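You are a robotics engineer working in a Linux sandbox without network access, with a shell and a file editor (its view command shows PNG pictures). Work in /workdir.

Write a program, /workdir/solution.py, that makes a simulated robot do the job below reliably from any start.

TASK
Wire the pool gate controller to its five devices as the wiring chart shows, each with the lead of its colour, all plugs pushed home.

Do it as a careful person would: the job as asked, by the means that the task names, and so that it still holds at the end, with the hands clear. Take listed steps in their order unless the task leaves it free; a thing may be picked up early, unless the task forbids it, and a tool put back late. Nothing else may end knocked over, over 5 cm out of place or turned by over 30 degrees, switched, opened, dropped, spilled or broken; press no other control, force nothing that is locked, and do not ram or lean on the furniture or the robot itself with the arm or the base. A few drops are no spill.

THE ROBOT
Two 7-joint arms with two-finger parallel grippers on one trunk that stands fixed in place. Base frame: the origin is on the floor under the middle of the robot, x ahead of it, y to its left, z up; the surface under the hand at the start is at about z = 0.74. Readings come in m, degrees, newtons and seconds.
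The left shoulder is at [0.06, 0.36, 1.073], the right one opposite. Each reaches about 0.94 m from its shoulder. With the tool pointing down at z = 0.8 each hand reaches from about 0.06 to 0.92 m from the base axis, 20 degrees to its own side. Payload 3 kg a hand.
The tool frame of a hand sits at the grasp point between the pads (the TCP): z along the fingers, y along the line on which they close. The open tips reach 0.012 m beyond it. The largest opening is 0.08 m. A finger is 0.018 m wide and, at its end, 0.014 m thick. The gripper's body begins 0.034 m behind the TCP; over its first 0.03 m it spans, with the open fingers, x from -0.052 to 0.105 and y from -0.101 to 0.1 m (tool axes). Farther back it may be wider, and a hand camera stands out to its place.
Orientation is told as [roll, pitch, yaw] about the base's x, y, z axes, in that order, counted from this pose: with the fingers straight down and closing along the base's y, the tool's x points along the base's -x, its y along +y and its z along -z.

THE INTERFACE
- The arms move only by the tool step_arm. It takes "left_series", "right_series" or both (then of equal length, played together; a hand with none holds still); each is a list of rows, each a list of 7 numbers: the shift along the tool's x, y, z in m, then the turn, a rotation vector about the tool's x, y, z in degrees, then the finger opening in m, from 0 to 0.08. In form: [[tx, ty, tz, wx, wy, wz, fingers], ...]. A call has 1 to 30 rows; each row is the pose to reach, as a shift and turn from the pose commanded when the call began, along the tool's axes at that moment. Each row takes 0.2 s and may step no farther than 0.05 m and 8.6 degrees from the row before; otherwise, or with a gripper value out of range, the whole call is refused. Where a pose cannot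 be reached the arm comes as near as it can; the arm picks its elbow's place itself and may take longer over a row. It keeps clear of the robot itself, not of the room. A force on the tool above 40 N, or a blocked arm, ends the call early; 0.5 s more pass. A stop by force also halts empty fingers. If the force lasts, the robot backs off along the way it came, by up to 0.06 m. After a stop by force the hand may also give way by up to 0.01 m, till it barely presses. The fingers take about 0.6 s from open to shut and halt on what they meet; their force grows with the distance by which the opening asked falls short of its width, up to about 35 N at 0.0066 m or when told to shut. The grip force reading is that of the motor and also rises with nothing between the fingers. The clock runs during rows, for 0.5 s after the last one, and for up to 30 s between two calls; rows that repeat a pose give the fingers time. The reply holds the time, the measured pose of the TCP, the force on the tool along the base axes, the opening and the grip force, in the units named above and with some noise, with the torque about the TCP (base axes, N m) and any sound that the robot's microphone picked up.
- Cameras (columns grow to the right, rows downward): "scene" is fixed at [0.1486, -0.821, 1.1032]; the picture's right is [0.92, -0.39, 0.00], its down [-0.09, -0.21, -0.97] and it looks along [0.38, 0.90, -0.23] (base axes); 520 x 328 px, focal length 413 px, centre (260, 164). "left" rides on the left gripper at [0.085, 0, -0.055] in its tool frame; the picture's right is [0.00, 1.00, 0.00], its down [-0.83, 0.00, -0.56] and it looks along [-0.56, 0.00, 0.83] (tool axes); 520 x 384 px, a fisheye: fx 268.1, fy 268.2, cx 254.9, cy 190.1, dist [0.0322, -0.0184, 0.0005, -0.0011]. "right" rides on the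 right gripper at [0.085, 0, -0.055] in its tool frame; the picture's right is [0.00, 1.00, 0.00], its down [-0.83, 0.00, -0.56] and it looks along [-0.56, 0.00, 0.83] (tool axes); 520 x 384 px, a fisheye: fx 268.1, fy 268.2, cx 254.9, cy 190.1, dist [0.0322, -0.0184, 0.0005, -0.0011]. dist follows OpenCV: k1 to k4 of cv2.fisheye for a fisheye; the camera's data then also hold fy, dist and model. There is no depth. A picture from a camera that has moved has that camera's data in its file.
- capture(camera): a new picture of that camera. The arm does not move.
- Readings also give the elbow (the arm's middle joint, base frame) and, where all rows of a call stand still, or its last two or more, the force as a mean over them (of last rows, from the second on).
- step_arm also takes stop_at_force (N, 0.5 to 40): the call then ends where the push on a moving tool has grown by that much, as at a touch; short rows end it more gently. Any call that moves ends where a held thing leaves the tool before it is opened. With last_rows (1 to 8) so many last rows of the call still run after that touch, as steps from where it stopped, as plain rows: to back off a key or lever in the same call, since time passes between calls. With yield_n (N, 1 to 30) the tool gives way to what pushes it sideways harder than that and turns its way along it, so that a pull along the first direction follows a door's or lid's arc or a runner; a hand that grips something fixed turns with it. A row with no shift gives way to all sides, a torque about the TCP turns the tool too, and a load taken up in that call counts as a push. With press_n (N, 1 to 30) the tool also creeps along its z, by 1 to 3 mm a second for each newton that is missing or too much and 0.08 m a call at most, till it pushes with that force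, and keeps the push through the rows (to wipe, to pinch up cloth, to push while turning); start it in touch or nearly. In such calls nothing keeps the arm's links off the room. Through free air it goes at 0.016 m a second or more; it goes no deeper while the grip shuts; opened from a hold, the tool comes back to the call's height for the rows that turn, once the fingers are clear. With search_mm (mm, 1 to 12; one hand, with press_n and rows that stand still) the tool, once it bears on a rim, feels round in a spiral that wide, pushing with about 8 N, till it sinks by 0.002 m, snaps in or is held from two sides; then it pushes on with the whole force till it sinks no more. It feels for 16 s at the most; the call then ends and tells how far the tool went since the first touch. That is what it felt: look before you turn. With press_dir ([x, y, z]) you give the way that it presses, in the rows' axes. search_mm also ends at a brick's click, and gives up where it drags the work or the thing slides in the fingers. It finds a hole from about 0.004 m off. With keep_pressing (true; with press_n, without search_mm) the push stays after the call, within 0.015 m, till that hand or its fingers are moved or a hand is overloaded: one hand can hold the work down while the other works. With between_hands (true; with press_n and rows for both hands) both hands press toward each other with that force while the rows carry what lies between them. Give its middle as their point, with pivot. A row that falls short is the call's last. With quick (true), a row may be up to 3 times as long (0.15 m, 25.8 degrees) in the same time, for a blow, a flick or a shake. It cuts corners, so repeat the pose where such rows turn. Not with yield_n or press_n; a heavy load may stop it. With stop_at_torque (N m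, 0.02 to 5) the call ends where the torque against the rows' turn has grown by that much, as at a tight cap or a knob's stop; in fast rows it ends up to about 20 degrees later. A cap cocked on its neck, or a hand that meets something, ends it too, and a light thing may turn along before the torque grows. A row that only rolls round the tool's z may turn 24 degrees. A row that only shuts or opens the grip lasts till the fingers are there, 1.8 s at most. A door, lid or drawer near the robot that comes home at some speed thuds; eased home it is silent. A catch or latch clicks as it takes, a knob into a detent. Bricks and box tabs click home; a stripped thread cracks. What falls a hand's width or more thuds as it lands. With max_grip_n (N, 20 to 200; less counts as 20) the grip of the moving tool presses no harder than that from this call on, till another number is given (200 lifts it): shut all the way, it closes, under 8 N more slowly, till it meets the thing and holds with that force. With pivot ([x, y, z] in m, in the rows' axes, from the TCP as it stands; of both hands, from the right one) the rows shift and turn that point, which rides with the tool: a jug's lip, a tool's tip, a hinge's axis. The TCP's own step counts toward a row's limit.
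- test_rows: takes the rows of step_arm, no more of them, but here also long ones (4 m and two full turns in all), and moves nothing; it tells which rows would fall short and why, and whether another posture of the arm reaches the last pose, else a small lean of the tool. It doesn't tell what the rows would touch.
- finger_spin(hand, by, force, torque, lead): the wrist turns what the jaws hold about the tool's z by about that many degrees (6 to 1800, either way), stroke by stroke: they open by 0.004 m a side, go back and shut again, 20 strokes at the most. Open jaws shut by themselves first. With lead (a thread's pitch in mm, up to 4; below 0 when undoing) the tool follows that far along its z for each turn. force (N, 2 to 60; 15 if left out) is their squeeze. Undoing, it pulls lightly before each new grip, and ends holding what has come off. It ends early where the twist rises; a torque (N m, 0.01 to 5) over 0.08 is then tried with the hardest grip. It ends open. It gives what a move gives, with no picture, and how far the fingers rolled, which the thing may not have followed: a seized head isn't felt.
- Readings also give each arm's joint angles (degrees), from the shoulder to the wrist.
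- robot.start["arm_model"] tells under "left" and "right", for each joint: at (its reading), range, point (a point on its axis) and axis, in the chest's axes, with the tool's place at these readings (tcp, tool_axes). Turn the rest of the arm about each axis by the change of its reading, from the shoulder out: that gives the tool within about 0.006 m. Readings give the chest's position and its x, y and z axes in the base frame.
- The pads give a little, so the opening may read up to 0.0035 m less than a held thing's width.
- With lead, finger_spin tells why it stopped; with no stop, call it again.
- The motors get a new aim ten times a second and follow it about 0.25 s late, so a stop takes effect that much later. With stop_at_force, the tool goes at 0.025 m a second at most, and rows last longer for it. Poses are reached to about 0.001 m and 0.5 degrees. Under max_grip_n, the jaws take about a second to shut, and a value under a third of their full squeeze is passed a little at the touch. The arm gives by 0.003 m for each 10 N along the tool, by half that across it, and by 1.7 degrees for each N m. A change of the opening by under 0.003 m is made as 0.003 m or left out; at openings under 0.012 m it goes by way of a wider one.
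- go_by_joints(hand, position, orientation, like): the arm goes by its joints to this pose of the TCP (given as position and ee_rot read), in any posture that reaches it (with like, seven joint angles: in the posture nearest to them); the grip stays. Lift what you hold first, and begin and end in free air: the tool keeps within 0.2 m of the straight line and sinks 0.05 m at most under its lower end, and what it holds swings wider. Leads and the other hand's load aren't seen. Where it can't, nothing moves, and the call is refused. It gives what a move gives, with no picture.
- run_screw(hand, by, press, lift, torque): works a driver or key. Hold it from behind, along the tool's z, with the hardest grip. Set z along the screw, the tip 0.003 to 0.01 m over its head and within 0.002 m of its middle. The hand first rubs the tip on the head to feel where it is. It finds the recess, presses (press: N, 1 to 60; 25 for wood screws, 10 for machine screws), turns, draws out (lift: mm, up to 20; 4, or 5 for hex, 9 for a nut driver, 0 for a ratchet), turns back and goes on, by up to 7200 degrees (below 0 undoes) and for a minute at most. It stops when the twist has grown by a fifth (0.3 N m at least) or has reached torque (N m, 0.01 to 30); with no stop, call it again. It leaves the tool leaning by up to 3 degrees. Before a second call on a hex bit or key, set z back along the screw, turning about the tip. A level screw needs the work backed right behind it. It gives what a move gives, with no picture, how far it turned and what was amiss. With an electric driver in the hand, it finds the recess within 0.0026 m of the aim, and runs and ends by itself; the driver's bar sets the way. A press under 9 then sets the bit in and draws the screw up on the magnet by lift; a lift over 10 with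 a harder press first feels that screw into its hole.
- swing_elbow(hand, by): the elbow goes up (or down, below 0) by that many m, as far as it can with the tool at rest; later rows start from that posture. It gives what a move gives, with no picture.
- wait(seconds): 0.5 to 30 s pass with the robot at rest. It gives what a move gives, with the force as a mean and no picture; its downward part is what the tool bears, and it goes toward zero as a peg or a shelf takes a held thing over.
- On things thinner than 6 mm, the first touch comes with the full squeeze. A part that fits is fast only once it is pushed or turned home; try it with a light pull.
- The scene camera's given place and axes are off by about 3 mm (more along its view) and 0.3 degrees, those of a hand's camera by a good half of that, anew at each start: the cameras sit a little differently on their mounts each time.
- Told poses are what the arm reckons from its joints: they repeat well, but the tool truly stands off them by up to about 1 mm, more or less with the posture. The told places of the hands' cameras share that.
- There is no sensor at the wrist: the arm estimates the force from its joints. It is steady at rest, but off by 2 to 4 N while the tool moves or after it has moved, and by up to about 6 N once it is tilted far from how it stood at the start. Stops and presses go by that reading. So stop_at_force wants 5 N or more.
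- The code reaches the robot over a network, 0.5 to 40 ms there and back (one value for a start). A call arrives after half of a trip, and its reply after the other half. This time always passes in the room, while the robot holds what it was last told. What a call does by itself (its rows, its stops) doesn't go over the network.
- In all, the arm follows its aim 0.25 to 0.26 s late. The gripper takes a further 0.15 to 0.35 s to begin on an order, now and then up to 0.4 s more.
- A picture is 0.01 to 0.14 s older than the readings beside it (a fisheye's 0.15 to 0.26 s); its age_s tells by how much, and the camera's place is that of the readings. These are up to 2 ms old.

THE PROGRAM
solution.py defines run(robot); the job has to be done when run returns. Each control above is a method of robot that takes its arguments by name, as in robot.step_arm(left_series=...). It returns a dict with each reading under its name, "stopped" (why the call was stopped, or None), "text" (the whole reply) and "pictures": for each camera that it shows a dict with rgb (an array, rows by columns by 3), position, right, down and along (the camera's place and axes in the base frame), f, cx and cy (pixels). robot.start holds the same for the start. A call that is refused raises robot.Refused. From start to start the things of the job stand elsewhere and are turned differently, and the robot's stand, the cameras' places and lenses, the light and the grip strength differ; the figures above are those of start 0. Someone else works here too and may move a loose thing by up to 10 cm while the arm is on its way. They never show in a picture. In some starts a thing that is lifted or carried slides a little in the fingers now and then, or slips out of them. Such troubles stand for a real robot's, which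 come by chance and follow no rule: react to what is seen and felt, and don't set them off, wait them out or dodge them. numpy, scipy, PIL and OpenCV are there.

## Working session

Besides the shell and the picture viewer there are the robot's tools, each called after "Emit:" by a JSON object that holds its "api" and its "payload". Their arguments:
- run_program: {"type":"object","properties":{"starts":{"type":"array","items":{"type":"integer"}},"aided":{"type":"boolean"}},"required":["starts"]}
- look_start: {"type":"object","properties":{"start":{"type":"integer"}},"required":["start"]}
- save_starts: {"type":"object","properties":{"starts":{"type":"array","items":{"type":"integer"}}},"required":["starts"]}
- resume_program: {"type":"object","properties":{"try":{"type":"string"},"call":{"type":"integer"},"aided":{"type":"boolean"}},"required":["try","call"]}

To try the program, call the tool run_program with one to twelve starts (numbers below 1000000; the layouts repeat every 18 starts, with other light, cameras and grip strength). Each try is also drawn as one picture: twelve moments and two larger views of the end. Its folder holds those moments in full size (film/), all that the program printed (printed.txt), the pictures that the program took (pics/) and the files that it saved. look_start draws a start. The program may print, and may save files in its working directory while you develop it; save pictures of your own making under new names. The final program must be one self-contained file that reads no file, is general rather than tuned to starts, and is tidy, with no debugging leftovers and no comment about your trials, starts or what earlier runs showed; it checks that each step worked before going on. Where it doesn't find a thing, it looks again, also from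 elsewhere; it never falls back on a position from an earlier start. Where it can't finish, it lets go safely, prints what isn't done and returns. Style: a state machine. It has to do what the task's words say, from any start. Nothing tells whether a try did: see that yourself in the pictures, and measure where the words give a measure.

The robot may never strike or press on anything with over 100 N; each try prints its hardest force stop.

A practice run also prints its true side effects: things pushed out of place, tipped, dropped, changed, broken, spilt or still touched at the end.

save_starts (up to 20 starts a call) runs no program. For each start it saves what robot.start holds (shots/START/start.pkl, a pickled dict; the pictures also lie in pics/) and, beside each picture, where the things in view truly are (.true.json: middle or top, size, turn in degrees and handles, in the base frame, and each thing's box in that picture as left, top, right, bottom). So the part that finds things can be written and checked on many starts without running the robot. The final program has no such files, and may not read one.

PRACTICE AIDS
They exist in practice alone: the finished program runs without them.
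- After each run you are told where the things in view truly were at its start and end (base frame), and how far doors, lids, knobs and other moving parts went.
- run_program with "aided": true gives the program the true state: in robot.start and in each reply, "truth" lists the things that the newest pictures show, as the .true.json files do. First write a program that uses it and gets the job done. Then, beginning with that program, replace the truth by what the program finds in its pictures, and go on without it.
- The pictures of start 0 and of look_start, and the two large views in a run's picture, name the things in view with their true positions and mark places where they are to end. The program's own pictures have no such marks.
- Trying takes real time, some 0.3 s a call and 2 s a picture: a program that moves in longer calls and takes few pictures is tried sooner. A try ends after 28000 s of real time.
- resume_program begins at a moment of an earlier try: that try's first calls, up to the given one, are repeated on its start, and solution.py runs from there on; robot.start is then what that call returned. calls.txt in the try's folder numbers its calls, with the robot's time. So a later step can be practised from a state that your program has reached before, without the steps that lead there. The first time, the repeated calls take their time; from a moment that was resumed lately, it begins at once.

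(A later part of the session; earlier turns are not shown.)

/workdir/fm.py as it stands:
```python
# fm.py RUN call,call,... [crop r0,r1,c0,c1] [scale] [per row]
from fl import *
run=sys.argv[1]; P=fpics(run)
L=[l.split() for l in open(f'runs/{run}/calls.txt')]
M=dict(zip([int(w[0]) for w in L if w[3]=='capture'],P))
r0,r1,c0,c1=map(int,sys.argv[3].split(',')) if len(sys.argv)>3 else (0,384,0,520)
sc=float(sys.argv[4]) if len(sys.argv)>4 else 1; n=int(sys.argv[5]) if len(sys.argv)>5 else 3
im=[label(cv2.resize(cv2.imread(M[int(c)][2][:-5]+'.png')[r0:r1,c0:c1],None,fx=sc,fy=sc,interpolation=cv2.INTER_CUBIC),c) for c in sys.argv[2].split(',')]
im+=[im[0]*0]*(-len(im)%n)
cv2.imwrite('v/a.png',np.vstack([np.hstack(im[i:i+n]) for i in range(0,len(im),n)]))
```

Emit:
{"api": "run_program", "payload": {"starts": [103,106,109,110,111,112,113,114,115,116,118,119]}}

```text
start 103: the program ran to its end; ended at 1018 s after 612 calls; force stops 0; side effects: none; picture: runs/049_start103/film.png
truly, at the start (base frame, m): blue gate lead middle [0.649, 0.065, 0.743]; blue plug middle [0.634, 0.351, 0.747], turned 4.0 degrees; blue plug middle [0.664, -0.221, 0.747], turned -177.0 degrees; red gate lead middle [0.666, -0.021, 0.744]; red plug middle [0.625, 0.261, 0.748], turned 12.0 degrees; red plug middle [0.692, -0.304, 0.747], turned -176.0 degrees; green gate lead middle [0.467, -0.093, 0.743]; green plug middle [0.472, 0.195, 0.747], turned -1.0 degrees; green plug middle [0.464, -0.381, 0.747], turned 179.0 degrees; orange gate lead middle [0.595, -0.093, 0.743]; orange plug middle [0.655, 0.186, 0.748], turned -16.0 degrees; orange plug middle [0.538, -0.373, 0.747], turned 168.0 degrees; yellow gate lead middle [0.501, 0.055, 0.743]; yellow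 plug middle [0.471, 0.341, 0.747], turned 6.0 degrees; yellow plug middle [0.531, -0.231, 0.747], turned -174.0 degrees
truly, at the end (base frame, m): blue gate lead middle [0.641, 0.058, 0.772]; blue plug middle [0.692, 0.215, 0.79], turned -90.0 degrees; blue plug middle [0.692, -0.089, 0.79], turned -90.0 degrees; red gate lead middle [0.562, 0.21, 0.761]; red plug middle [0.691, 0.335, 0.79], turned -90.0 degrees; red plug middle [0.69, 0.046, 0.789], turned -92.0 degrees; green gate lead middle [0.567, -0.047, 0.758]; green plug middle [0.693, 0.09, 0.79], turned -90.0 degrees; green plug middle [0.693, -0.21, 0.79], turned -90.0 degrees; orange gate lead middle [0.565, -0.143, 0.761]; orange plug middle [0.691, -0.045, 0.79], turned -90.0 degrees; orange plug middle [0.691, -0.295, 0.79], turned -90.0 degrees; yellow gate lead middle [0.578, -0.177, 0.763]; yellow plug middle [0.692, 0.0, 0.79], turned -90.0 degrees; yellow plug middle [0.693, -0.374, 0.79], turned -90.0 degrees
All ten plugs are home.

start 106: the program ran to its end; ended at 1214 s after 710 calls; force stops 0; side effects: none; picture: runs/049_start106/film.png
truly, at the start (base frame, m): blue gate lead middle [0.65, 0.164, 0.743]; blue plug middle [0.617, 0.45, 0.747], turned 8.0 degrees; blue plug middle [0.706, -0.117, 0.747], turned -162.0 degrees; red gate lead middle [0.675, -0.058, 0.744]; red plug middle [0.678, 0.225, 0.747], turned -7.0 degrees; red plug middle [0.695, -0.342, 0.747], turned -177.0 degrees; green gate lead middle [0.521, 0.038, 0.743]; green plug middle [0.52, 0.326, 0.747], turned 0.0 degrees; green plug middle [0.524, -0.25, 0.747], turned -180.0 degrees; orange gate lead middle [0.736, 0.151, 0.743]; orange plug middle [0.733, 0.436, 0.747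], turned 1.0 degrees; orange plug middle [0.738, -0.135, 0.747], turned -179.0 degrees; yellow gate lead middle [0.59, 0.034, 0.743]; yellow plug middle [0.576, 0.321, 0.747], turned 3.0 degrees; yellow plug middle [0.604, -0.253, 0.747], turned -177.0 degrees
truly, at the end (base frame, m): blue gate lead middle [0.63, 0.09, 0.761]; blue plug middle [0.742, 0.265, 0.79], turned -90.0 degrees; blue plug middle [0.742, -0.039, 0.79], turned -92.0 degrees; red gate lead middle [0.609, 0.23, 0.761]; red plug middle [0.741, 0.095, 0.79], turned 92.0 degrees; green gate lead middle [0.619, -0.029, 0.76]; green plug middle [0.743, 0.14, 0.79], turned -90.0 degrees; green plug middle [0.743, -0.16, 0.79], turned -90.0 degrees; orange gate lead middle [0.618, -0.093, 0.76]; orange plug middle [0.741, 0.005, 0.79], turned -90.0 degrees; orange plug middle [0.74, -0.245, 0.79], turned -90.0 degrees; yellow gate lead middle [0.628, -0.125, 0.766]; yellow plug middle [0.742, 0.05, 0.79], turned -90.0 degrees; yellow plug middle [0.743, -0.324, 0.79], turned -90.0 degrees
All ten plugs are home.

start 109: the program ran to its end; ended at 1434 s after 929 calls; force stops 0; side effects: none; picture: runs/049_start109/film.png
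truly, at the start (base frame, m): blue gate lead middle [0.608, 0.047, 0.743]; blue plug middle [0.603, 0.333, 0.747], turned 0.0 degrees; blue plug middle [0.608, -0.237, 0.747], turned -176.0 degrees; red gate lead middle [0.73, -0.016, 0.743]; red plug middle [0.726, 0.27, 0.747], turned 1.0 degrees; red plug middle [0.734, -0.301, 0.747], turned -179.0 degrees; green gate lead middle [0.616, -0.082, 0.744]; green plug middle [0.547, 0.189, 0.747], turned 6.0 degrees; green plug middle [0.649, -0.362, 0.747], turned -177.0 degrees; orange gate lead middle [0.659, 0.039, 0.743]; orange plug middle [0.67, 0.325, 0.747], turned -3.0 degrees; orange plug middle [0.649, -0.246, 0.747], turned 178.0 degrees; yellow gate lead middle [0.639, 0.129, 0.744]; yellow plug middle [0.671, 0.414, 0.747], turned -13.0 degrees; yellow plug middle [0.573, -0.148, 0.747], turned 157.0 degrees
truly, at the end (base frame, m): blue gate lead middle [0.614, 0.058, 0.76]; blue plug middle [0.742, 0.215, 0.79], turned -90.0 degrees; blue plug middle [0.742, -0.09, 0.79], turned -90.0 degrees; red gate lead middle [0.619, 0.202, 0.757]; red plug middle [0.741, 0.045, 0.79], turned -90.0 degrees; green gate lead middle [0.624, -0.058, 0.759]; green plug middle [0.743, 0.09, 0.79], turned -90.0 degrees; green plug middle [0.743, -0.21, 0.79], turned -90.0 degrees; orange gate lead middle [0.632, -0.138, 0.762]; orange plug middle [0.741, -0.045, 0.79], turned -74.0 degrees; orange plug middle [0.741, -0.295, 0.79], turned -177.0 degrees; yellow gate lead middle [0.664, -0.149, 0.762]; yellow plug middle [0.742, 0.001, 0.79], turned -92.0 degrees; yellow plug middle [0.742, -0.375, 0.79], turned -90.0 degrees
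lay: the lead did not come along
All ten plugs are home.

start 110: the program ran to its end; ended at 1095 s after 645 calls; force stops 0; side effects: none; picture: runs/049_start110/film.png
truly, at the start (base frame, m): blue gate lead middle [0.681, 0.042, 0.743]; blue plug middle [0.679, 0.33, 0.747], turned 0.0 degrees; blue plug middle [0.682, -0.245, 0.747], turned -180.0 degrees; red gate lead middle [0.639, -0.074, 0.743]; red plug middle [0.63, 0.212, 0.747], turned 2.0 degrees; red plug middle [0.649, -0.36, 0.747], turned -178.0 degrees; green gate lead middle [0.491, -0.079, 0.743]; green plug middle [0.467, 0.208, 0.747], turned 5.0 degrees; green plug middle [0.516, -0.366, 0.747], turned -175.0 degrees; orange gate lead middle [0.579, -0.032, 0.743]; orange plug middle [0.586, 0.254, 0.747], turned -1.0 degrees; orange plug middle [0.572, -0.318, 0.747], turned 179.0 degrees; yellow gate lead middle [0.511, 0.088, 0.743]; yellow plug middle [0.528, 0.375, 0.747], turned -4.0 degrees; yellow plug middle [0.479, -0.197, 0.748], turned 169.0 degrees
truly, at the end (base frame, m): blue gate lead middle [0.628, 0.035, 0.778]; blue plug middle [0.692, 0.215, 0.79], turned -89.0 degrees; blue plug middle [0.693, -0.09, 0.79], turned 90.0 degrees; red gate lead middle [0.561, 0.209, 0.761]; red plug middle [0.691, 0.335, 0.79], turned -90.0 degrees; red plug middle [0.69, 0.046, 0.791], turned -91.0 degrees; green gate lead middle [0.579, -0.068, 0.759]; green plug middle [0.693, 0.09, 0.79], turned -90.0 degrees; green plug middle [0.693, -0.21, 0.79], turned -90.0 degrees; orange gate lead middle [0.572, -0.129, 0.758]; orange plug middle [0.691, -0.045, 0.79], turned -90.0 degrees; orange plug middle [0.691, -0.295, 0.79], turned -91.0 degrees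; yellow gate lead middle [0.578, -0.186, 0.76]; yellow plug middle [0.692, 0.0, 0.79], turned -90.0 degrees; yellow plug middle [0.693, -0.375, 0.79], turned -90.0 degrees
All ten plugs are home.

start 111: the program ran to its end; ended at 4109 s after 2416 calls; force stops 0; side effects: none; picture: runs/049_start111/film.png
truly, at the start (base frame, m): blue gate lead middle [0.725, 0.032, 0.744]; blue plug middle [0.716, 0.318, 0.747], turned 3.0 degrees; blue plug middle [0.717, -0.252, 0.747], turned -173.0 degrees; red gate lead middle [0.665, -0.056, 0.744]; red plug middle [0.695, 0.228, 0.748], turned -5.0 degrees; red plug middle [0.636, -0.34, 0.747], turned 174.0 degrees; green gate lead middle [0.546, -0.088, 0.743]; green plug middle [0.518, 0.199, 0.747], turned 6.0 degrees; green plug middle [0.577, -0.374, 0.747], turned -174.0 degrees; orange gate lead middle [0.719, 0.104, 0.745]; orange plug middle [0.696, 0.387, 0.747], turned 3.0 degrees; orange plug middle [0.734, -0.18, 0.747], turned -179.0 degrees; yellow gate lead middle [0.679, 0.217, 0.743]; yellow plug middle [0.629, 0.5, 0.747], turned 10.0 degrees; yellow plug middle [0.743, -0.061, 0.75], turned -166.0 degrees
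truly, at the end (base frame, m): blue gate lead middle [0.651, 0.061, 0.765]; blue plug middle [0.742, 0.265, 0.79], turned -89.0 degrees; blue plug middle [0.742, -0.04, 0.79], turned 90.0 degrees; red gate lead middle [0.629, 0.176, 0.756]; red plug middle [0.612, 0.388, 0.747], turned -160.0 degrees; red plug middle [0.741, 0.095, 0.79], turned 90.0 degrees; green gate lead middle [0.629, -0.037, 0.757]; green plug middle [0.743, 0.14, 0.79], turned -90.0 degrees; green plug middle [0.743, -0.16, 0.79], turned -90.0 degrees; orange gate lead middle [0.64, -0.115, 0.759]; orange plug middle [0.741, 0.005, 0.79], turned 90.0 degrees; orange plug middle [0.741, -0.245, 0.79], turned -90.0 degrees; yellow gate lead middle [0.632, -0.128, 0.765]; yellow plug middle [0.74, 0.05, 0.791], turned -88.0 degrees; yellow plug middle [0.742, -0.324, 0.79], turned -93.0 degrees
grasp: the jaws closed on more than the lead
grasp: the jaws closed on more than the lead
grasp: a finger came down on something
lay: the lead did not come along
grasp: the jaws closed on more than the lead
grasp: the jaws closed on more than the lead
grasp: the jaws closed on more than the lead
grasp: the jaws closed on more than the lead
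grasp: the jaws closed on more than the lead
Not plugged in: red lead at power supply, yellow lead at network box

start 112: the program ran to its end; ended at 4318 s after 2597 calls; force stops 0; side effects: none; picture: runs/049_start112/film.png
truly, at the start (base frame, m): blue gate lead middle [0.631, 0.15, 0.743]; blue plug middle [0.602, 0.436, 0.747], turned 6.0 degrees; blue plug middle [0.661, -0.136, 0.747], turned -174.0 degrees; red gate lead middle [0.607, -0.069, 0.744]; red plug middle [0.657, 0.21, 0.747], turned -3.0 degrees; red plug middle [0.538, -0.343, 0.747], turned 174.0 degrees; green gate lead middle [0.592, -0.11, 0.744]; green plug middle [0.571, 0.176, 0.747], turned 1.0 degrees; green plug middle [0.628, -0.396, 0.747], turned -174.0 degrees; orange gate lead middle [0.591, 0.021, 0.744]; orange plug middle [0.633, 0.302, 0.748], turned -8.0 degrees; orange plug middle [0.562, -0.26, 0.747], turned -175.0 degrees; yellow gate lead middle [0.509, 0.094, 0.743]; yellow plug middle [0.496, 0.381, 0.747], turned 3.0 degrees; yellow plug middle [0.521, -0.193, 0.747], turned -177.0 degrees
truly, at the end (base frame, m): blue gate lead middle [0.527, 0.067, 0.751]; blue plug middle [0.582, 0.244, 0.747], turned -53.0 degrees; blue plug middle [0.692, -0.089, 0.79], turned -90.0 degrees; red gate lead middle [0.506, 0.151, 0.753]; red plug middle [0.56, 0.349, 0.748], turned 30.0 degrees; red plug middle [0.691, 0.045, 0.79], turned 4.0 degrees; green gate lead middle [0.59, -0.051, 0.763]; green plug middle [0.693, 0.09, 0.79], turned -83.0 degrees; green plug middle [0.693, -0.21, 0.79], turned -90.0 degrees; orange gate lead middle [0.629, -0.113, 0.774]; orange plug middle [0.691, -0.045, 0.79], turned 90.0 degrees; orange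 plug middle [0.691, -0.294, 0.79], turned -93.0 degrees; yellow gate lead middle [0.579, -0.182, 0.758]; yellow plug middle [0.692, 0.0, 0.79], turned -90.0 degrees; yellow plug middle [0.693, -0.375, 0.79], turned -90.0 degrees
grasp: the jaws closed on more than the lead
grasp: the jaws closed on more than the lead
grasp: the jaws closed on more than the lead
Not plugged in: red lead at power supply, blue lead at card reader

start 113: the program ran to its end; ended at 1102 s after 698 calls; force stops 1, the hardest at 40 N; side effects: none; picture: runs/049_start113/film.png
truly, at the start (base frame, m): blue gate lead middle [0.458, 0.105, 0.743]; blue plug middle [0.456, 0.393, 0.747], turned 0.0 degrees; blue plug middle [0.46, -0.182, 0.747], turned -180.0 degrees; red gate lead middle [0.547, -0.028, 0.743]; red plug middle [0.572, 0.256, 0.747], turned -6.0 degrees; red plug middle [0.511, -0.31, 0.747], turned 174.0 degrees; green gate lead middle [0.397, -0.022, 0.744]; green plug middle [0.411, 0.263, 0.749], turned -8.0 degrees; green plug middle [0.397, -0.31, 0.747], turned 179.0 degrees; orange gate lead middle [0.534, 0.12, 0.743]; orange plug middle [0.516, 0.405, 0.747], turned 3.0 degrees; orange plug middle [0.559, -0.165, 0.748], turned -177.0 degrees; yellow gate lead middle [0.401, 0.115, 0.743]; yellow plug middle [0.38, 0.401, 0.747], turned 5.0 degrees; yellow plug middle [0.422, -0.171, 0.747], turned -174.0 degrees
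truly, at the end (base frame, m): blue gate lead middle [0.469, 0.127, 0.757]; blue plug middle [0.592, 0.265, 0.79], turned -90.0 degrees; blue plug middle [0.592, -0.04, 0.79], turned -90.0 degrees; red gate lead middle [0.465, 0.251, 0.756]; red plug middle [0.591, 0.095, 0.79], turned -90.0 degrees; green gate lead middle [0.498, -0.068, 0.773]; green plug middle [0.593, 0.14, 0.79], turned -89.0 degrees; green plug middle [0.593, -0.16, 0.79], turned -90.0 degrees; orange gate lead middle [0.517, -0.052, 0.785]; orange plug middle [0.591, 0.005, 0.79], turned -90.0 degrees; orange plug middle [0.591, -0.245, 0.79], turned -90.0 degrees; yellow gate lead middle [0.511, -0.097, 0.768]; yellow plug middle [0.592, 0.05, 0.79], turned -90.0 degrees; yellow plug middle [0.592, -0.325, 0.79], turned -91.0 degrees
grasp: the jaws closed on more than the lead
All ten plugs are home.

start 114: the program ran to its end; ended at 1670 s after 1050 calls; force stops 1, the hardest at 40 N; side effects: none; picture: runs/049_start114/film.png
truly, at the start (base frame, m): blue gate lead middle [0.551, 0.268, 0.746]; blue plug middle [0.577, 0.552, 0.747], turned 33.0 degrees; blue plug middle [0.566, -0.018, 0.747], turned -177.0 degrees; red gate lead middle [0.605, 0.161, 0.743]; red plug middle [0.602, 0.444, 0.747], turned 5.0 degrees; red plug middle [0.583, -0.119, 0.747], turned -179.0 degrees; green gate lead middle [0.425, 0.219, 0.743]; green plug middle [0.437, 0.507, 0.747], turned -2.0 degrees; green plug middle [0.414, -0.069, 0.747], turned 178.0 degrees; orange gate lead middle [0.56, 0.187, 0.745]; orange plug middle [0.472, 0.336, 0.747], turned 100.0 degrees; orange plug middle [0.638, -0.021, 0.748], turned -136.0 degrees; yellow gate lead middle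 [0.52, 0.152, 0.744]; yellow plug middle [0.584, 0.427, 0.747], turned -11.0 degrees; yellow plug middle [0.475, -0.127, 0.747], turned 173.0 degrees
truly, at the end (base frame, m): blue gate lead middle [0.519, 0.209, 0.762]; blue plug middle [0.642, 0.365, 0.79], turned -90.0 degrees; blue plug middle [0.642, 0.06, 0.79], turned -90.0 degrees; red gate lead middle [0.514, 0.349, 0.757]; red plug middle [0.641, 0.195, 0.79], turned -90.0 degrees; green gate lead middle [0.516, 0.098, 0.757]; green plug middle [0.643, 0.24, 0.79], turned -90.0 degrees; green plug middle [0.643, -0.06, 0.79], turned -90.0 degrees; orange gate lead middle [0.552, -0.019, 0.768]; orange plug middle [0.641, 0.105, 0.79], turned -112.0 degrees; orange plug middle [0.641, -0.145, 0.79], turned -90.0 degrees; yellow gate lead middle [0.561, -0.021, 0.766]; yellow plug middle [0.642, 0.15, 0.79], turned -90.0 degrees; yellow plug middle [0.642, -0.225, 0.79], turned -90.0 degrees
reseat: the jaws closed on nothing
grasp: the jaws closed on more than the lead
grasp: the jaws closed on more than the lead
All ten plugs are home.

start 115: the program ran to its end; ended at 1307 s after 824 calls; force stops 0; side effects: none; picture: runs/049_start115/film.png
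truly, at the start (base frame, m): blue gate lead middle [0.599, 0.211, 0.743]; blue plug middle [0.64, 0.496, 0.747], turned -12.0 degrees; blue plug middle [0.559, -0.074, 0.747], turned 169.0 degrees; red gate lead middle [0.643, 0.105, 0.743]; red plug middle [0.636, 0.391, 0.747], turned 2.0 degrees; red plug middle [0.651, -0.18, 0.747], turned -178.0 degrees; green gate lead middle [0.497, 0.068, 0.743]; green plug middle [0.471, 0.354, 0.747], turned 5.0 degrees; green plug middle [0.524, -0.219, 0.747], turned -175.0 degrees; orange gate lead middle [0.575, 0.133, 0.743]; orange plug middle [0.584, 0.418, 0.747], turned -2.0 degrees; orange plug middle [0.566, -0.153, 0.747], turned 175.0 degrees; yellow gate lead middle [0.547, 0.269, 0.743]; yellow plug middle [0.579, 0.555, 0.747], turned -6.0 degrees; yellow plug middle [0.515, -0.016, 0.747], turned 174.0 degrees
truly, at the end (base frame, m): blue gate lead middle [0.564, 0.226, 0.759]; blue plug middle [0.692, 0.365, 0.79], turned -90.0 degrees; blue plug middle [0.692, 0.06, 0.79], turned -90.0 degrees; red gate lead middle [0.567, 0.351, 0.757]; red plug middle [0.691, 0.195, 0.79], turned -90.0 degrees; green gate lead middle [0.578, 0.117, 0.76]; green plug middle [0.693, 0.24, 0.79], turned -90.0 degrees; green plug middle [0.693, -0.06, 0.79], turned -91.0 degrees; orange gate lead middle [0.582, 0.027, 0.759]; orange plug middle [0.691, 0.105, 0.79], turned -90.0 degrees; orange plug middle [0.691, -0.145, 0.79], turned -90.0 degrees; yellow gate lead middle [0.592, -0.007, 0.76]; yellow plug middle [0.692, 0.15, 0.79], turned -90.0 degrees; yellow plug middle [0.692, -0.225, 0.79], turned -90.0 degrees
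lay: the lead did not come along
All ten plugs are home.

start 116: the program ran to its end; ended at 1498 s after 924 calls; force stops 0; side effects: none; picture: runs/049_start116/film.png
truly, at the start (base frame, m): blue gate lead middle [0.556, 0.0, 0.743]; blue plug middle [0.556, 0.288, 0.747], turned 0.0 degrees; blue plug middle [0.556, -0.287, 0.747], turned -180.0 degrees; red gate lead middle [0.637, -0.174, 0.743]; red plug middle [0.658, 0.111, 0.747], turned 0.0 degrees; red plug middle [0.616, -0.459, 0.747], turned 176.0 degrees; green gate lead middle [0.48, -0.044, 0.743]; green plug middle [0.485, 0.244, 0.747], turned -1.0 degrees; green plug middle [0.476, -0.332, 0.747], turned 179.0 degrees; orange gate lead middle [0.623, 0.034, 0.743]; orange plug middle [0.598, 0.319, 0.747], turned 5.0 degrees; orange plug middle [0.652, -0.25, 0.748], turned -171.0 degrees; yellow gate lead middle [0.647, 0.103, 0.744]; yellow plug middle [0.633, 0.389, 0.747], turned 1.0 degrees; yellow plug middle [0.611, -0.163, 0.747], turned 140.0 degrees
truly, at the end (base frame, m): blue gate lead middle [0.567, -0.002, 0.758]; blue plug middle [0.692, 0.165, 0.79], turned -90.0 degrees; blue plug middle [0.693, -0.14, 0.79], turned -90.0 degrees; red gate lead middle [0.564, 0.147, 0.758]; red plug middle [0.691, 0.285, 0.79], turned -90.0 degrees; red plug middle [0.691, -0.005, 0.79], turned -90.0 degrees; green gate lead middle [0.568, -0.092, 0.76]; green plug middle [0.693, 0.04, 0.79], turned -90.0 degrees; green plug middle [0.693, -0.26, 0.79], turned -90.0 degrees; orange gate lead middle [0.613, -0.142, 0.776]; orange plug middle [0.691, -0.095, 0.791], turned -90.0 degrees; orange plug middle [0.691, -0.345, 0.791], turned -90.0 degrees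; yellow gate lead middle [0.575, -0.237, 0.76]; yellow plug middle [0.692, -0.05, 0.79], turned -90.0 degrees; yellow plug middle [0.693, -0.425, 0.79], turned -90.0 degrees
grasp: a finger came down on something
grasp: a finger came down on something
All ten plugs are home.

start 118: the program ran to its end; ended at 949 s after 564 calls; force stops 0; side effects: none; picture: runs/049_start118/film.png
truly, at the start (base frame, m): blue gate lead middle [0.503, 0.146, 0.743]; blue plug middle [0.503, 0.433, 0.747], turned 0.0 degrees; blue plug middle [0.481, -0.14, 0.747], turned 169.0 degrees; red gate lead middle [0.55, 0.036, 0.743]; red plug middle [0.581, 0.319, 0.747], turned -3.0 degrees; red plug middle [0.507, -0.245, 0.747], turned 173.0 degrees; green gate lead middle [0.429, 0.007, 0.743]; green plug middle [0.434, 0.295, 0.747], turned -1.0 degrees; green plug middle [0.427, -0.281, 0.747], turned 179.0 degrees; orange gate lead middle [0.544, 0.171, 0.744]; orange plug middle [0.55, 0.453, 0.747], turned 1.0 degrees; orange plug middle [0.565, -0.108, 0.748], turned -173.0 degrees; yellow gate lead middle [0.448, 0.123, 0.743]; yellow plug middle [0.44, 0.411, 0.747], turned 2.0 degrees; yellow plug middle [0.456, -0.164, 0.747], turned -178.0 degrees
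truly, at the end (base frame, m): blue gate lead middle [0.519, 0.137, 0.76]; blue plug middle [0.642, 0.265, 0.79], turned -90.0 degrees; blue plug middle [0.642, -0.04, 0.79], turned -90.0 degrees; red gate lead middle [0.544, 0.188, 0.76]; red plug middle [0.641, 0.385, 0.79], turned -90.0 degrees; red plug middle [0.64, 0.095, 0.791], turned 179.0 degrees; green gate lead middle [0.519, -0.005, 0.758]; green plug middle [0.643, 0.14, 0.79], turned -90.0 degrees; green plug middle [0.643, -0.16, 0.79], turned -90.0 degrees; orange gate lead middle [0.511, -0.139, 0.758]; orange plug middle [0.641, 0.005, 0.79], turned -90.0 degrees; orange plug middle [0.641, -0.245, 0.79], turned -90.0 degrees; yellow gate lead middle [0.531, -0.121, 0.762]; yellow plug middle [0.642, 0.05, 0.79], turned -90.0 degrees; yellow plug middle [0.642, -0.325, 0.79], turned -90.0 degrees
All ten plugs are home.

start 119: the program ran to its end; ended at 1253 s after 824 calls; force stops 0; side effects: pg red lead a on the floor; pg red lead b on the floor; picture: runs/049_start119/film.png
truly, at the start (base frame, m): blue gate lead middle [0.755, 0.175, 0.743]; blue plug middle [0.751, 0.463, 0.747], turned 1.0 degrees; blue plug middle [0.758, -0.112, 0.747], turned -179.0 degrees; red gate lead middle [0.725, 0.0, 0.743]; red plug middle [0.723, 0.286, 0.747], turned 1.0 degrees; red plug middle [0.728, -0.285, 0.747], turned -179.0 degrees; green gate lead middle [0.662, -0.013, 0.743]; green plug middle [0.677, 0.274, 0.747], turned -2.0 degrees; green plug middle [0.649, -0.301, 0.747], turned 177.0 degrees; orange gate lead middle [0.687, 0.224, 0.743]; orange plug middle [0.663, 0.508, 0.747], turned 5.0 degrees; orange plug middle [0.71, -0.061, 0.747], turned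 -175.0 degrees; yellow gate lead middle [0.621, 0.114, 0.743]; yellow plug middle [0.634, 0.401, 0.747], turned -3.0 degrees; yellow plug middle [0.607, -0.173, 0.747], turned 177.0 degrees
truly, at the end (base frame, m): blue gate lead middle [0.662, 0.168, 0.761]; blue plug middle [0.792, 0.315, 0.79], turned -90.0 degrees; blue plug middle [0.792, 0.01, 0.79], turned -90.0 degrees; red gate lead middle [0.495, 0.277, 0.005]; red plug middle [0.328, 0.057, 0.007], turned -92.0 degrees; green gate lead middle [0.674, 0.019, 0.758]; green plug middle [0.793, 0.19, 0.79], turned -90.0 degrees; green plug middle [0.793, -0.11, 0.79], turned -90.0 degrees; orange gate lead middle [0.674, -0.038, 0.761]; orange plug middle [0.791, 0.055, 0.79], turned -90.0 degrees; orange plug middle [0.791, -0.195, 0.79], turned -90.0 degrees; yellow gate lead middle [0.677, -0.083, 0.761]; yellow plug middle [0.793, 0.1, 0.79], turned -90.0 degrees; yellow plug middle [0.792, -0.275, 0.79], turned -90.0 degrees
Not plugged in: red lead at power supply, red lead at POWER
```

```bash
cd /workdir; head -5 runs/049_start112/calls.txt; cat seq.py; ls runs/049_start112 runs/049_start112/film; python3 seq.py 049_start112 | tail -c 2500
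```

```text
1 1.1 s step_arm
2 3.6 s step_arm
3 4.6 s wait
4 4.6 s capture
5 5.6 s wait
import sys
L=[l.split() for l in open(f'runs/{sys.argv[1]}/calls.txt')]
t=0; out=''; row=[]; n0=1
for w in L:
    n=int(w[0]); d=float(w[1])-t; t=float(w[1]); k=w[3]
    if k=='wait': continue
    if k=='capture':
        if sum(x[0]!='g' for x in row)>=3: print(n0,' '.join(row))
        row=[]; n0=n+1; continue
    row.append(('g' if k[0]=='g' else '')+f'{d:.1f}')
runs/049_start112:
calls.txt
film
film.png
pics
printed.txt
solution.py

runs/049_start112/film:
00_0s.png
01_71s.png
02_197s.png
03_388s.png
04_742s.png
05_1025s.png
06_1559s.png
07_2131s.png
08_2623s.png
09_3061s.png
10_3762s.png
11_4318s.png
.7 2.2 0.9 3.6 0.7 3.2 0.7 3.5
1540 2.0 2.0 0.9 2.3 1.9 1.3 1.1 g0.7
1564 3.2 1.7 2.2 1.4 3.7 0.7 1.8 0.7 3.4
1575 2.1 1.9 0.9 2.9 1.9 1.2 1.1 g0.7
1597 3.4 1.7 1.5 0.9 3.7 0.7 1.9 0.7 3.4
1608 1.8 1.9 0.9 2.3 1.9 1.3 1.1 g0.7
1630 3.2 1.7 1.7 0.9 3.6 0.8 1.8 0.8 3.4
1641 2.0 1.9 0.8 1.8 1.9 1.3 1.1 g0.7
1664 3.2 1.7 2.2 0.9 3.6 0.7 2.0 0.7 3.4
1675 1.9 1.9 0.9 2.9 1.9 5.7 1.1 g0.8
1698 3.5 1.7 1.5 0.9 2.3 3.6 0.7 2.9 0.7 3.5
1710 2.0 1.9 0.8 3.0 1.9 1.3 1.1 g0.7
1732 3.1 1.7 2.2 1.4 3.7 0.7 1.7 0.7 3.3
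1743 1.9 1.9 0.9 2.3 1.9 1.3 1.1 g0.7
1765 3.5 1.7 2.0 1.5 3.6 0.7 2.2 0.7 3.5
1776 2.0 2.0 0.8 2.4 1.9 1.3 1.1 g0.7
1799 3.4 1.7 1.5 0.9 3.6 0.7 1.7 0.7 3.3
1810 1.9 1.9 0.9 2.3 1.9 1.3 1.3 g0.7
1833 3.4 1.7 2.2 1.4 3.7 0.7 1.4 0.7 3.5
1844 1.9 1.9 0.9 2.3 1.9 1.3 1.1 g0.7
1867 3.1 1.8 1.5 0.9 3.6 0.7 1.7 0.7 3.4
1878 1.8 1.9 0.9 1.7 1.9 1.1 1.3 g0.7
1901 3.2 1.7 2.2 1.4 3.6 0.8 1.8 0.7 3.4
1912 2.0 1.9 0.8 3.0 1.9 1.1 1.1 g0.7
1934 3.2 1.7 1.5 1.0 3.6 0.7 1.3 0.7 3.3
1945 1.9 1.9 0.8 2.4 1.9 1.3 1.1 g0.7
1967 3.2 1.7 2.0 1.4 3.6 0.7 1.9 0.7 3.5
1978 2.0 1.9 0.9 2.3 1.9 1.1 1.1 g0.7
2001 3.3 1.7 1.5 0.9 3.6 0.7 1.7 0.7 3.4
2012 1.9 1.9 0.9 1.7 1.9 1.3 1.1 g0.7
2035 3.5 1.7 2.0 1.4 3.7 0.7 2.2 0.7 3.5
2046 2.0 2.0 0.9 2.3 1.9 1.3 1.1 g0.8
2069 3.4 1.7 1.5 0.9 3.7 0.7 1.3 0.7 3.3
2080 1.9 1.9 0.8 2.4 1.9 1.3 1.1 g0.7
2103 3.3 1.7 1.5 0.9 3.6 0.8 1.3 0.7 3.4
2114 2.0 1.9 0.9 2.3 1.9 1.1 1.1 g0.7
2137 3.4 1.7 2.0 1.4 3.6 0.7 1.7 0.8 3.3
2148 2.1 1.9 0.8 1.8 1.9 1.3 1.1 g0.7
2171 3.4 1.7 1.7 0.9 2.3 3.6 0.7 2.8 0.7 3.4
2183 2.0 1.9 0.9 3.1 1.9 1.1 1.3 g0.7
2205 3.1 1.7 2.2 1.4 3.6 0.7 1.3 0.8 3.3
2216 1.9 1.9 0.9 2.3 1.9 1.3 1.1 g0.7
2238 3.4 1.7 1.5 0.9 3.6 0.7 2.1 0.7 3.4
2249 2.0 1.9 0.9 2.3 1.9 1.3 1.1 g0.7
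2272 3.1 1.7 2.0 1.4 3.7 0.7 1.7 0.7 3.3
2283 1.9 1.9 0.8 1.8 1.9 1.1 1.1 g0.7
2306 3.4 1.7 2.2 1.4 2.3 3.6 0.7 2.8 0.7 3.4
2318 2.1 1.9 0.9 2.9 1.9 5.7 1.1 g0.7
2340 3.2 1.7 2.0 1.4 3.7 0.6 1.4 0.7 3.3
2351 1.8 2.1 0.8 2.3 2.0 1.3 1.1 g0.7
2373 3.4 1.7 1.7 0.9 3.6 0.7 2.0 0.7 3.5
2384 2.0 2.0 0.8 2.3 1.9 1.3 1.3 g0.7
2407 3.1 1.7 2.2 1.4 3.7 0.7 1.8 0.7 3.3
2418 1.8 1.9 0.9 2.9 1.9 1.3 1.1 g0.8
2441 3.4 1.7 2.0 1.4 2.3 3.6 0.7 2.7 0.7 3.5
2453 2.0 2.0 0.8 2.9 1.9 1.3 1.1 g0.8
2475 3.1 1.7 2.2 0.9 3.6 0.8 1.7 0.7 3.3
2486 2.0 1.9 0.9 1.7 1.9 1.3 1.1 g0.7
2508 3.5 1.7 2.2 1.4 2.3 3.6 0.7 3.6 0.7 3.4
2520 2.1 1.8 0.9 2.3 1.9 1.1 1.1 g0.7
2543 3.0 1.7 2.0 0.9 3.6 0.7 1.3 0.7 3.4
2554 1.8 1.9 0.9 2.2 2.0 1.1 1.1 g0.7
2577 3.0 1.7 1.5 0.9 3.7 0.7 1.7 0.7 3.5
```

View /workdir/runs/049_start119/film.png

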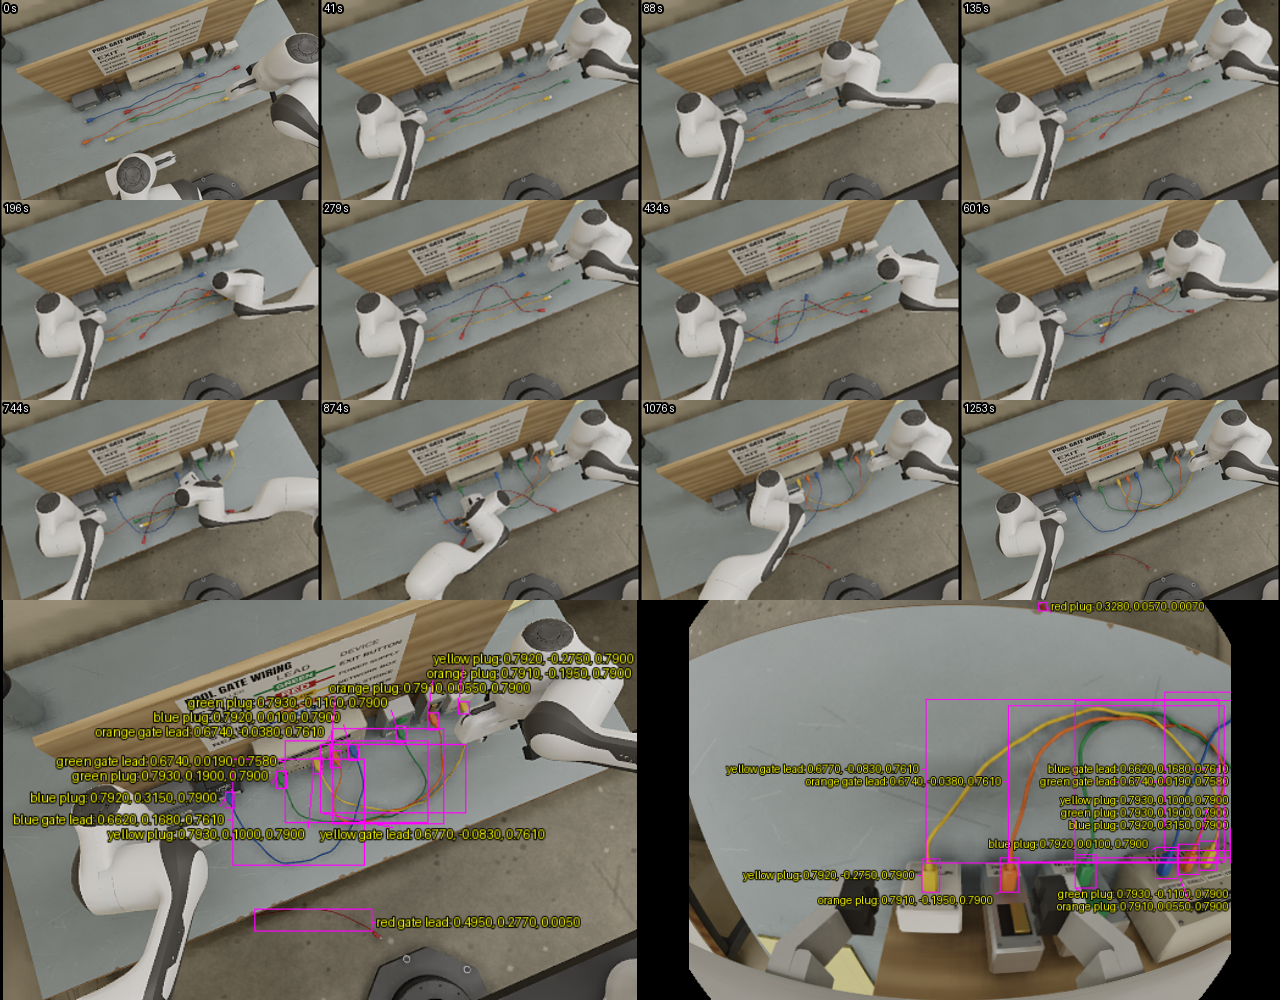

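```bash
cd /workdir && awk '$2>=800 && $2<=1090 && $4=="capture"{printf "%s(%d) ",$1,$2}' runs/049_start119/calls.txt; echo; python3 seq.py 049_start119 | awk '$1>480 && $1<700'
```

```text
483(809) 494(830) 504(847) 507(849) 511(856) 514(859) 518(869) 529(891) 538(905) 541(906) 545(913) 548(916) 551(920) 554(922) 557(924) 561(929) 564(931) 567(934) 572(946) 585(969) 589(974) 592(977) 595(981) 598(984) 601(987) 605(991) 608(993) 611(996) 616(1008) 627(1034) 641(1059) 644(1061) 649(1069) 653(1074) 656(1077) 659(1079) 662(1082) 666(1085) 669(1088) 
484 3.5 1.8 1.7 1.4 3.5 0.7 3.3 0.7 3.2
495 1.8 2.3 3.4 2.0 1.7 2.1 1.5 1.3
519 3.1 1.7 1.7 0.9 3.7 0.7 4.2 2.0 3.4
530 1.8 2.3 1.9 1.8 1.9 1.5 1.2
573 4.2 1.7 2.1 1.4 1.9 0.8 4.5 1.9 1.1 1.1 g1.5
617 4.1 1.7 1.9 1.4 3.5 0.7 4.6 4.1 3.4
628 1.6 2.3 1.9 1.8 2.1 1.7 2.1 g2.2 g1.9 g2.9 g2.3 1.2
```

```bash
cd /workdir && awk '$1>=2120 && $1<=2215 && $4=="capture"{printf "%s ",$1}' runs/049_start112/calls.txt; echo; python3 seq.py 049_start112 | head -60
```

```text
2123 2128 2132 2136 2147 2157 2161 2165 2170 2182 2192 2196 2200 2204 2215 
48 3.4 1.7 2.0 1.0 1.8 1.7 3.6 1.8 1.3 1.1 g1.5
73 3.4 1.7 1.5 0.9 1.9 1.0 1.8 1.9 1.3 1.1 g0.8
99 3.3 2.4 2.6 1.4 1.9 g1.0 2.7 4.4 1.9 1.2 1.1 g0.8
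125 3.3 1.7 2.4 0.9 1.9 2.1 2.7 1.8 1.3 1.2 g0.8
146 g3.6 g2.0 1.6 1.3 1.7 1.9 0.7 g0.7
169 3.4 1.7 2.5 1.4 1.9 0.8 5.2 1.9 1.1 1.1 g0.7
194 3.2 1.7 1.4 0.8 3.7 0.7 4.8 4.9 3.3
205 2.0 2.3 1.9 1.7 1.6 1.5 1.2
231 3.3 1.7 1.5 0.9 3.5 0.7 5.9 1.7 3.2
242 2.0 2.3 1.9 1.7 2.0 1.5 1.2
266 3.3 1.7 1.5 0.9 3.6 0.7 3.8 4.3 3.3
277 1.8 1.9 0.9 4.5 1.9 1.3 1.3 g1.5
299 3.4 1.7 2.0 1.4 3.6 0.7 4.8 0.7 3.5
310 1.9 1.9 0.8 4.6 1.9 1.3 1.1 g0.7
332 3.3 1.7 2.0 1.4 3.5 0.7 3.1 0.7 3.3
343 2.0 1.9 0.8 4.0 1.9 1.3 1.1 g0.8
365 3.2 1.7 2.0 0.9 3.6 0.7 5.3 5.2 3.3
376 1.8 2.3 1.9 1.7 2.2 1.5 1.2
401 3.1 1.7 1.7 0.9 3.5 0.7 2.9 0.7 3.2
412 1.8 2.4 16.6 2.0 1.9 1.9 1.9 1.9 1.5 1.9
424 2.2 2.3 1.9 1.9 1.9 1.9 2.0 1.7 1.7 1.2
458 3.3 1.7 2.4 0.9 1.9 2.7 3.7 2.0 1.5 1.1 g0.7
483 3.3 1.7 2.0 0.9 3.5 0.7 4.0 0.7 3.3
494 1.7 2.3 1.9 1.7 2.2 1.6 1.2
519 3.3 2.5 2.0 0.9 3.6 0.7 4.7 0.7 3.3
530 1.9 1.9 0.9 4.4 1.9 1.3 1.1 g0.8
552 3.3 1.7 1.5 0.9 3.5 0.7 3.5 0.8 3.2
563 1.8 2.3 16.7 1.5 0.9
570 1.7 1.9 0.8 4.0 1.9 1.3 1.1 g0.7
592 3.5 1.8 1.5 1.3 0.9 g1.4
612 3.4 1.8 2.0 1.4 3.6 0.7 4.6 0.7 3.3
623 1.9 1.9 0.9 4.1 1.9 1.3 1.1 g0.7
645 3.4 1.7 2.0 1.4 3.5 0.7 4.7 0.7 3.3
656 1.8 2.3 3.6 1.9 1.7 2.2 1.5 1.2
681 3.3 1.7 1.5 1.0 3.6 0.7 4.2 0.7 3.3
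692 1.8 1.9 0.9 3.9 1.9 1.3 1.1 g0.7
714 3.0 2.5 2.0 0.9 3.6 0.7 4.2 0.7 3.4
725 1.8 1.9 0.9 3.9 1.9 5.8 1.1 g0.7
747 3.2 1.7 2.0 0.9 3.5 0.7 4.7 0.9 3.2
758 1.9 2.3 1.9 1.7 2.1 1.5 1.2
782 3.2 1.7 1.5 0.9 3.6 0.8 4.3 0.7 3.3
793 1.9 1.9 0.8 3.8 1.9 1.1 1.1 g0.8
815 3.0 1.7 2.0 0.9 1.9 0.8 2.6 1.9 1.4 1.1 g0.7
840 3.0 1.7 1.5 0.9 3.5 0.7 4.3 5.2 3.4
851 1.9 2.0 g1.3 0.7 3.8 1.9 1.3 1.1 g1.0
874 3.3 1.7 1.3 0.9 3.6 0.7 4.1 0.7 3.4
885 2.0 1.9 1.3 4.0 1.9 1.3 1.1 g0.7
910 3.0 1.7 2.0 1.1 0.9 g0.7
930 3.2 1.7 1.9 0.9 3.6 0.7 4.0 0.7 3.4
941 2.1 1.9 0.9 4.8 1.9 2.1 1.1 g0.8
964 3.8 1.7 2.0 1.1 0.9 g1.6
984 3.5 1.7 5.7 1.9 0.9 4.5 1.9 1.1 1.1 g0.7
1011 3.7 1.9 2.8 1.4 3.6 0.7 4.9 0.7 3.4
1022 2.0 2.3 1.9 1.7 2.1 1.5 1.2
1046 3.5 1.7 1.8 1.4 3.6 0.8 4.4 3.1 12.3 12.3 3.4
1059 1.9 2.0 0.8 2.9 2.0 5.6 1.3 g0.8
1083 3.5 1.7 2.0 0.9 2.3 3.6 0.7 4.8 0.7 3.5
1095 1.9 1.9 0.9 2.9 1.9 5.7 1.1 g0.7
1118 3.5 1.7 2.0 1.4 2.3 3.6 0.7 4.9 0.7 3.4
1130 2.0 1.9 0.9 2.9 1.9 1.3 1.1 g0.7
```

```bash
cd /workdir && python3 fm.py 049_start112 2123,2128,2132,2136,2147,2157,2165,2170,2182 0,384,0,520 0.9 3 && cp v/a.png v/b.png && python3 fm.py 049_start119 511,514,518,529,548,551,564,567,572,585,592,595 0,384,0,520 0.85 3
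```

```text
(no output)
```

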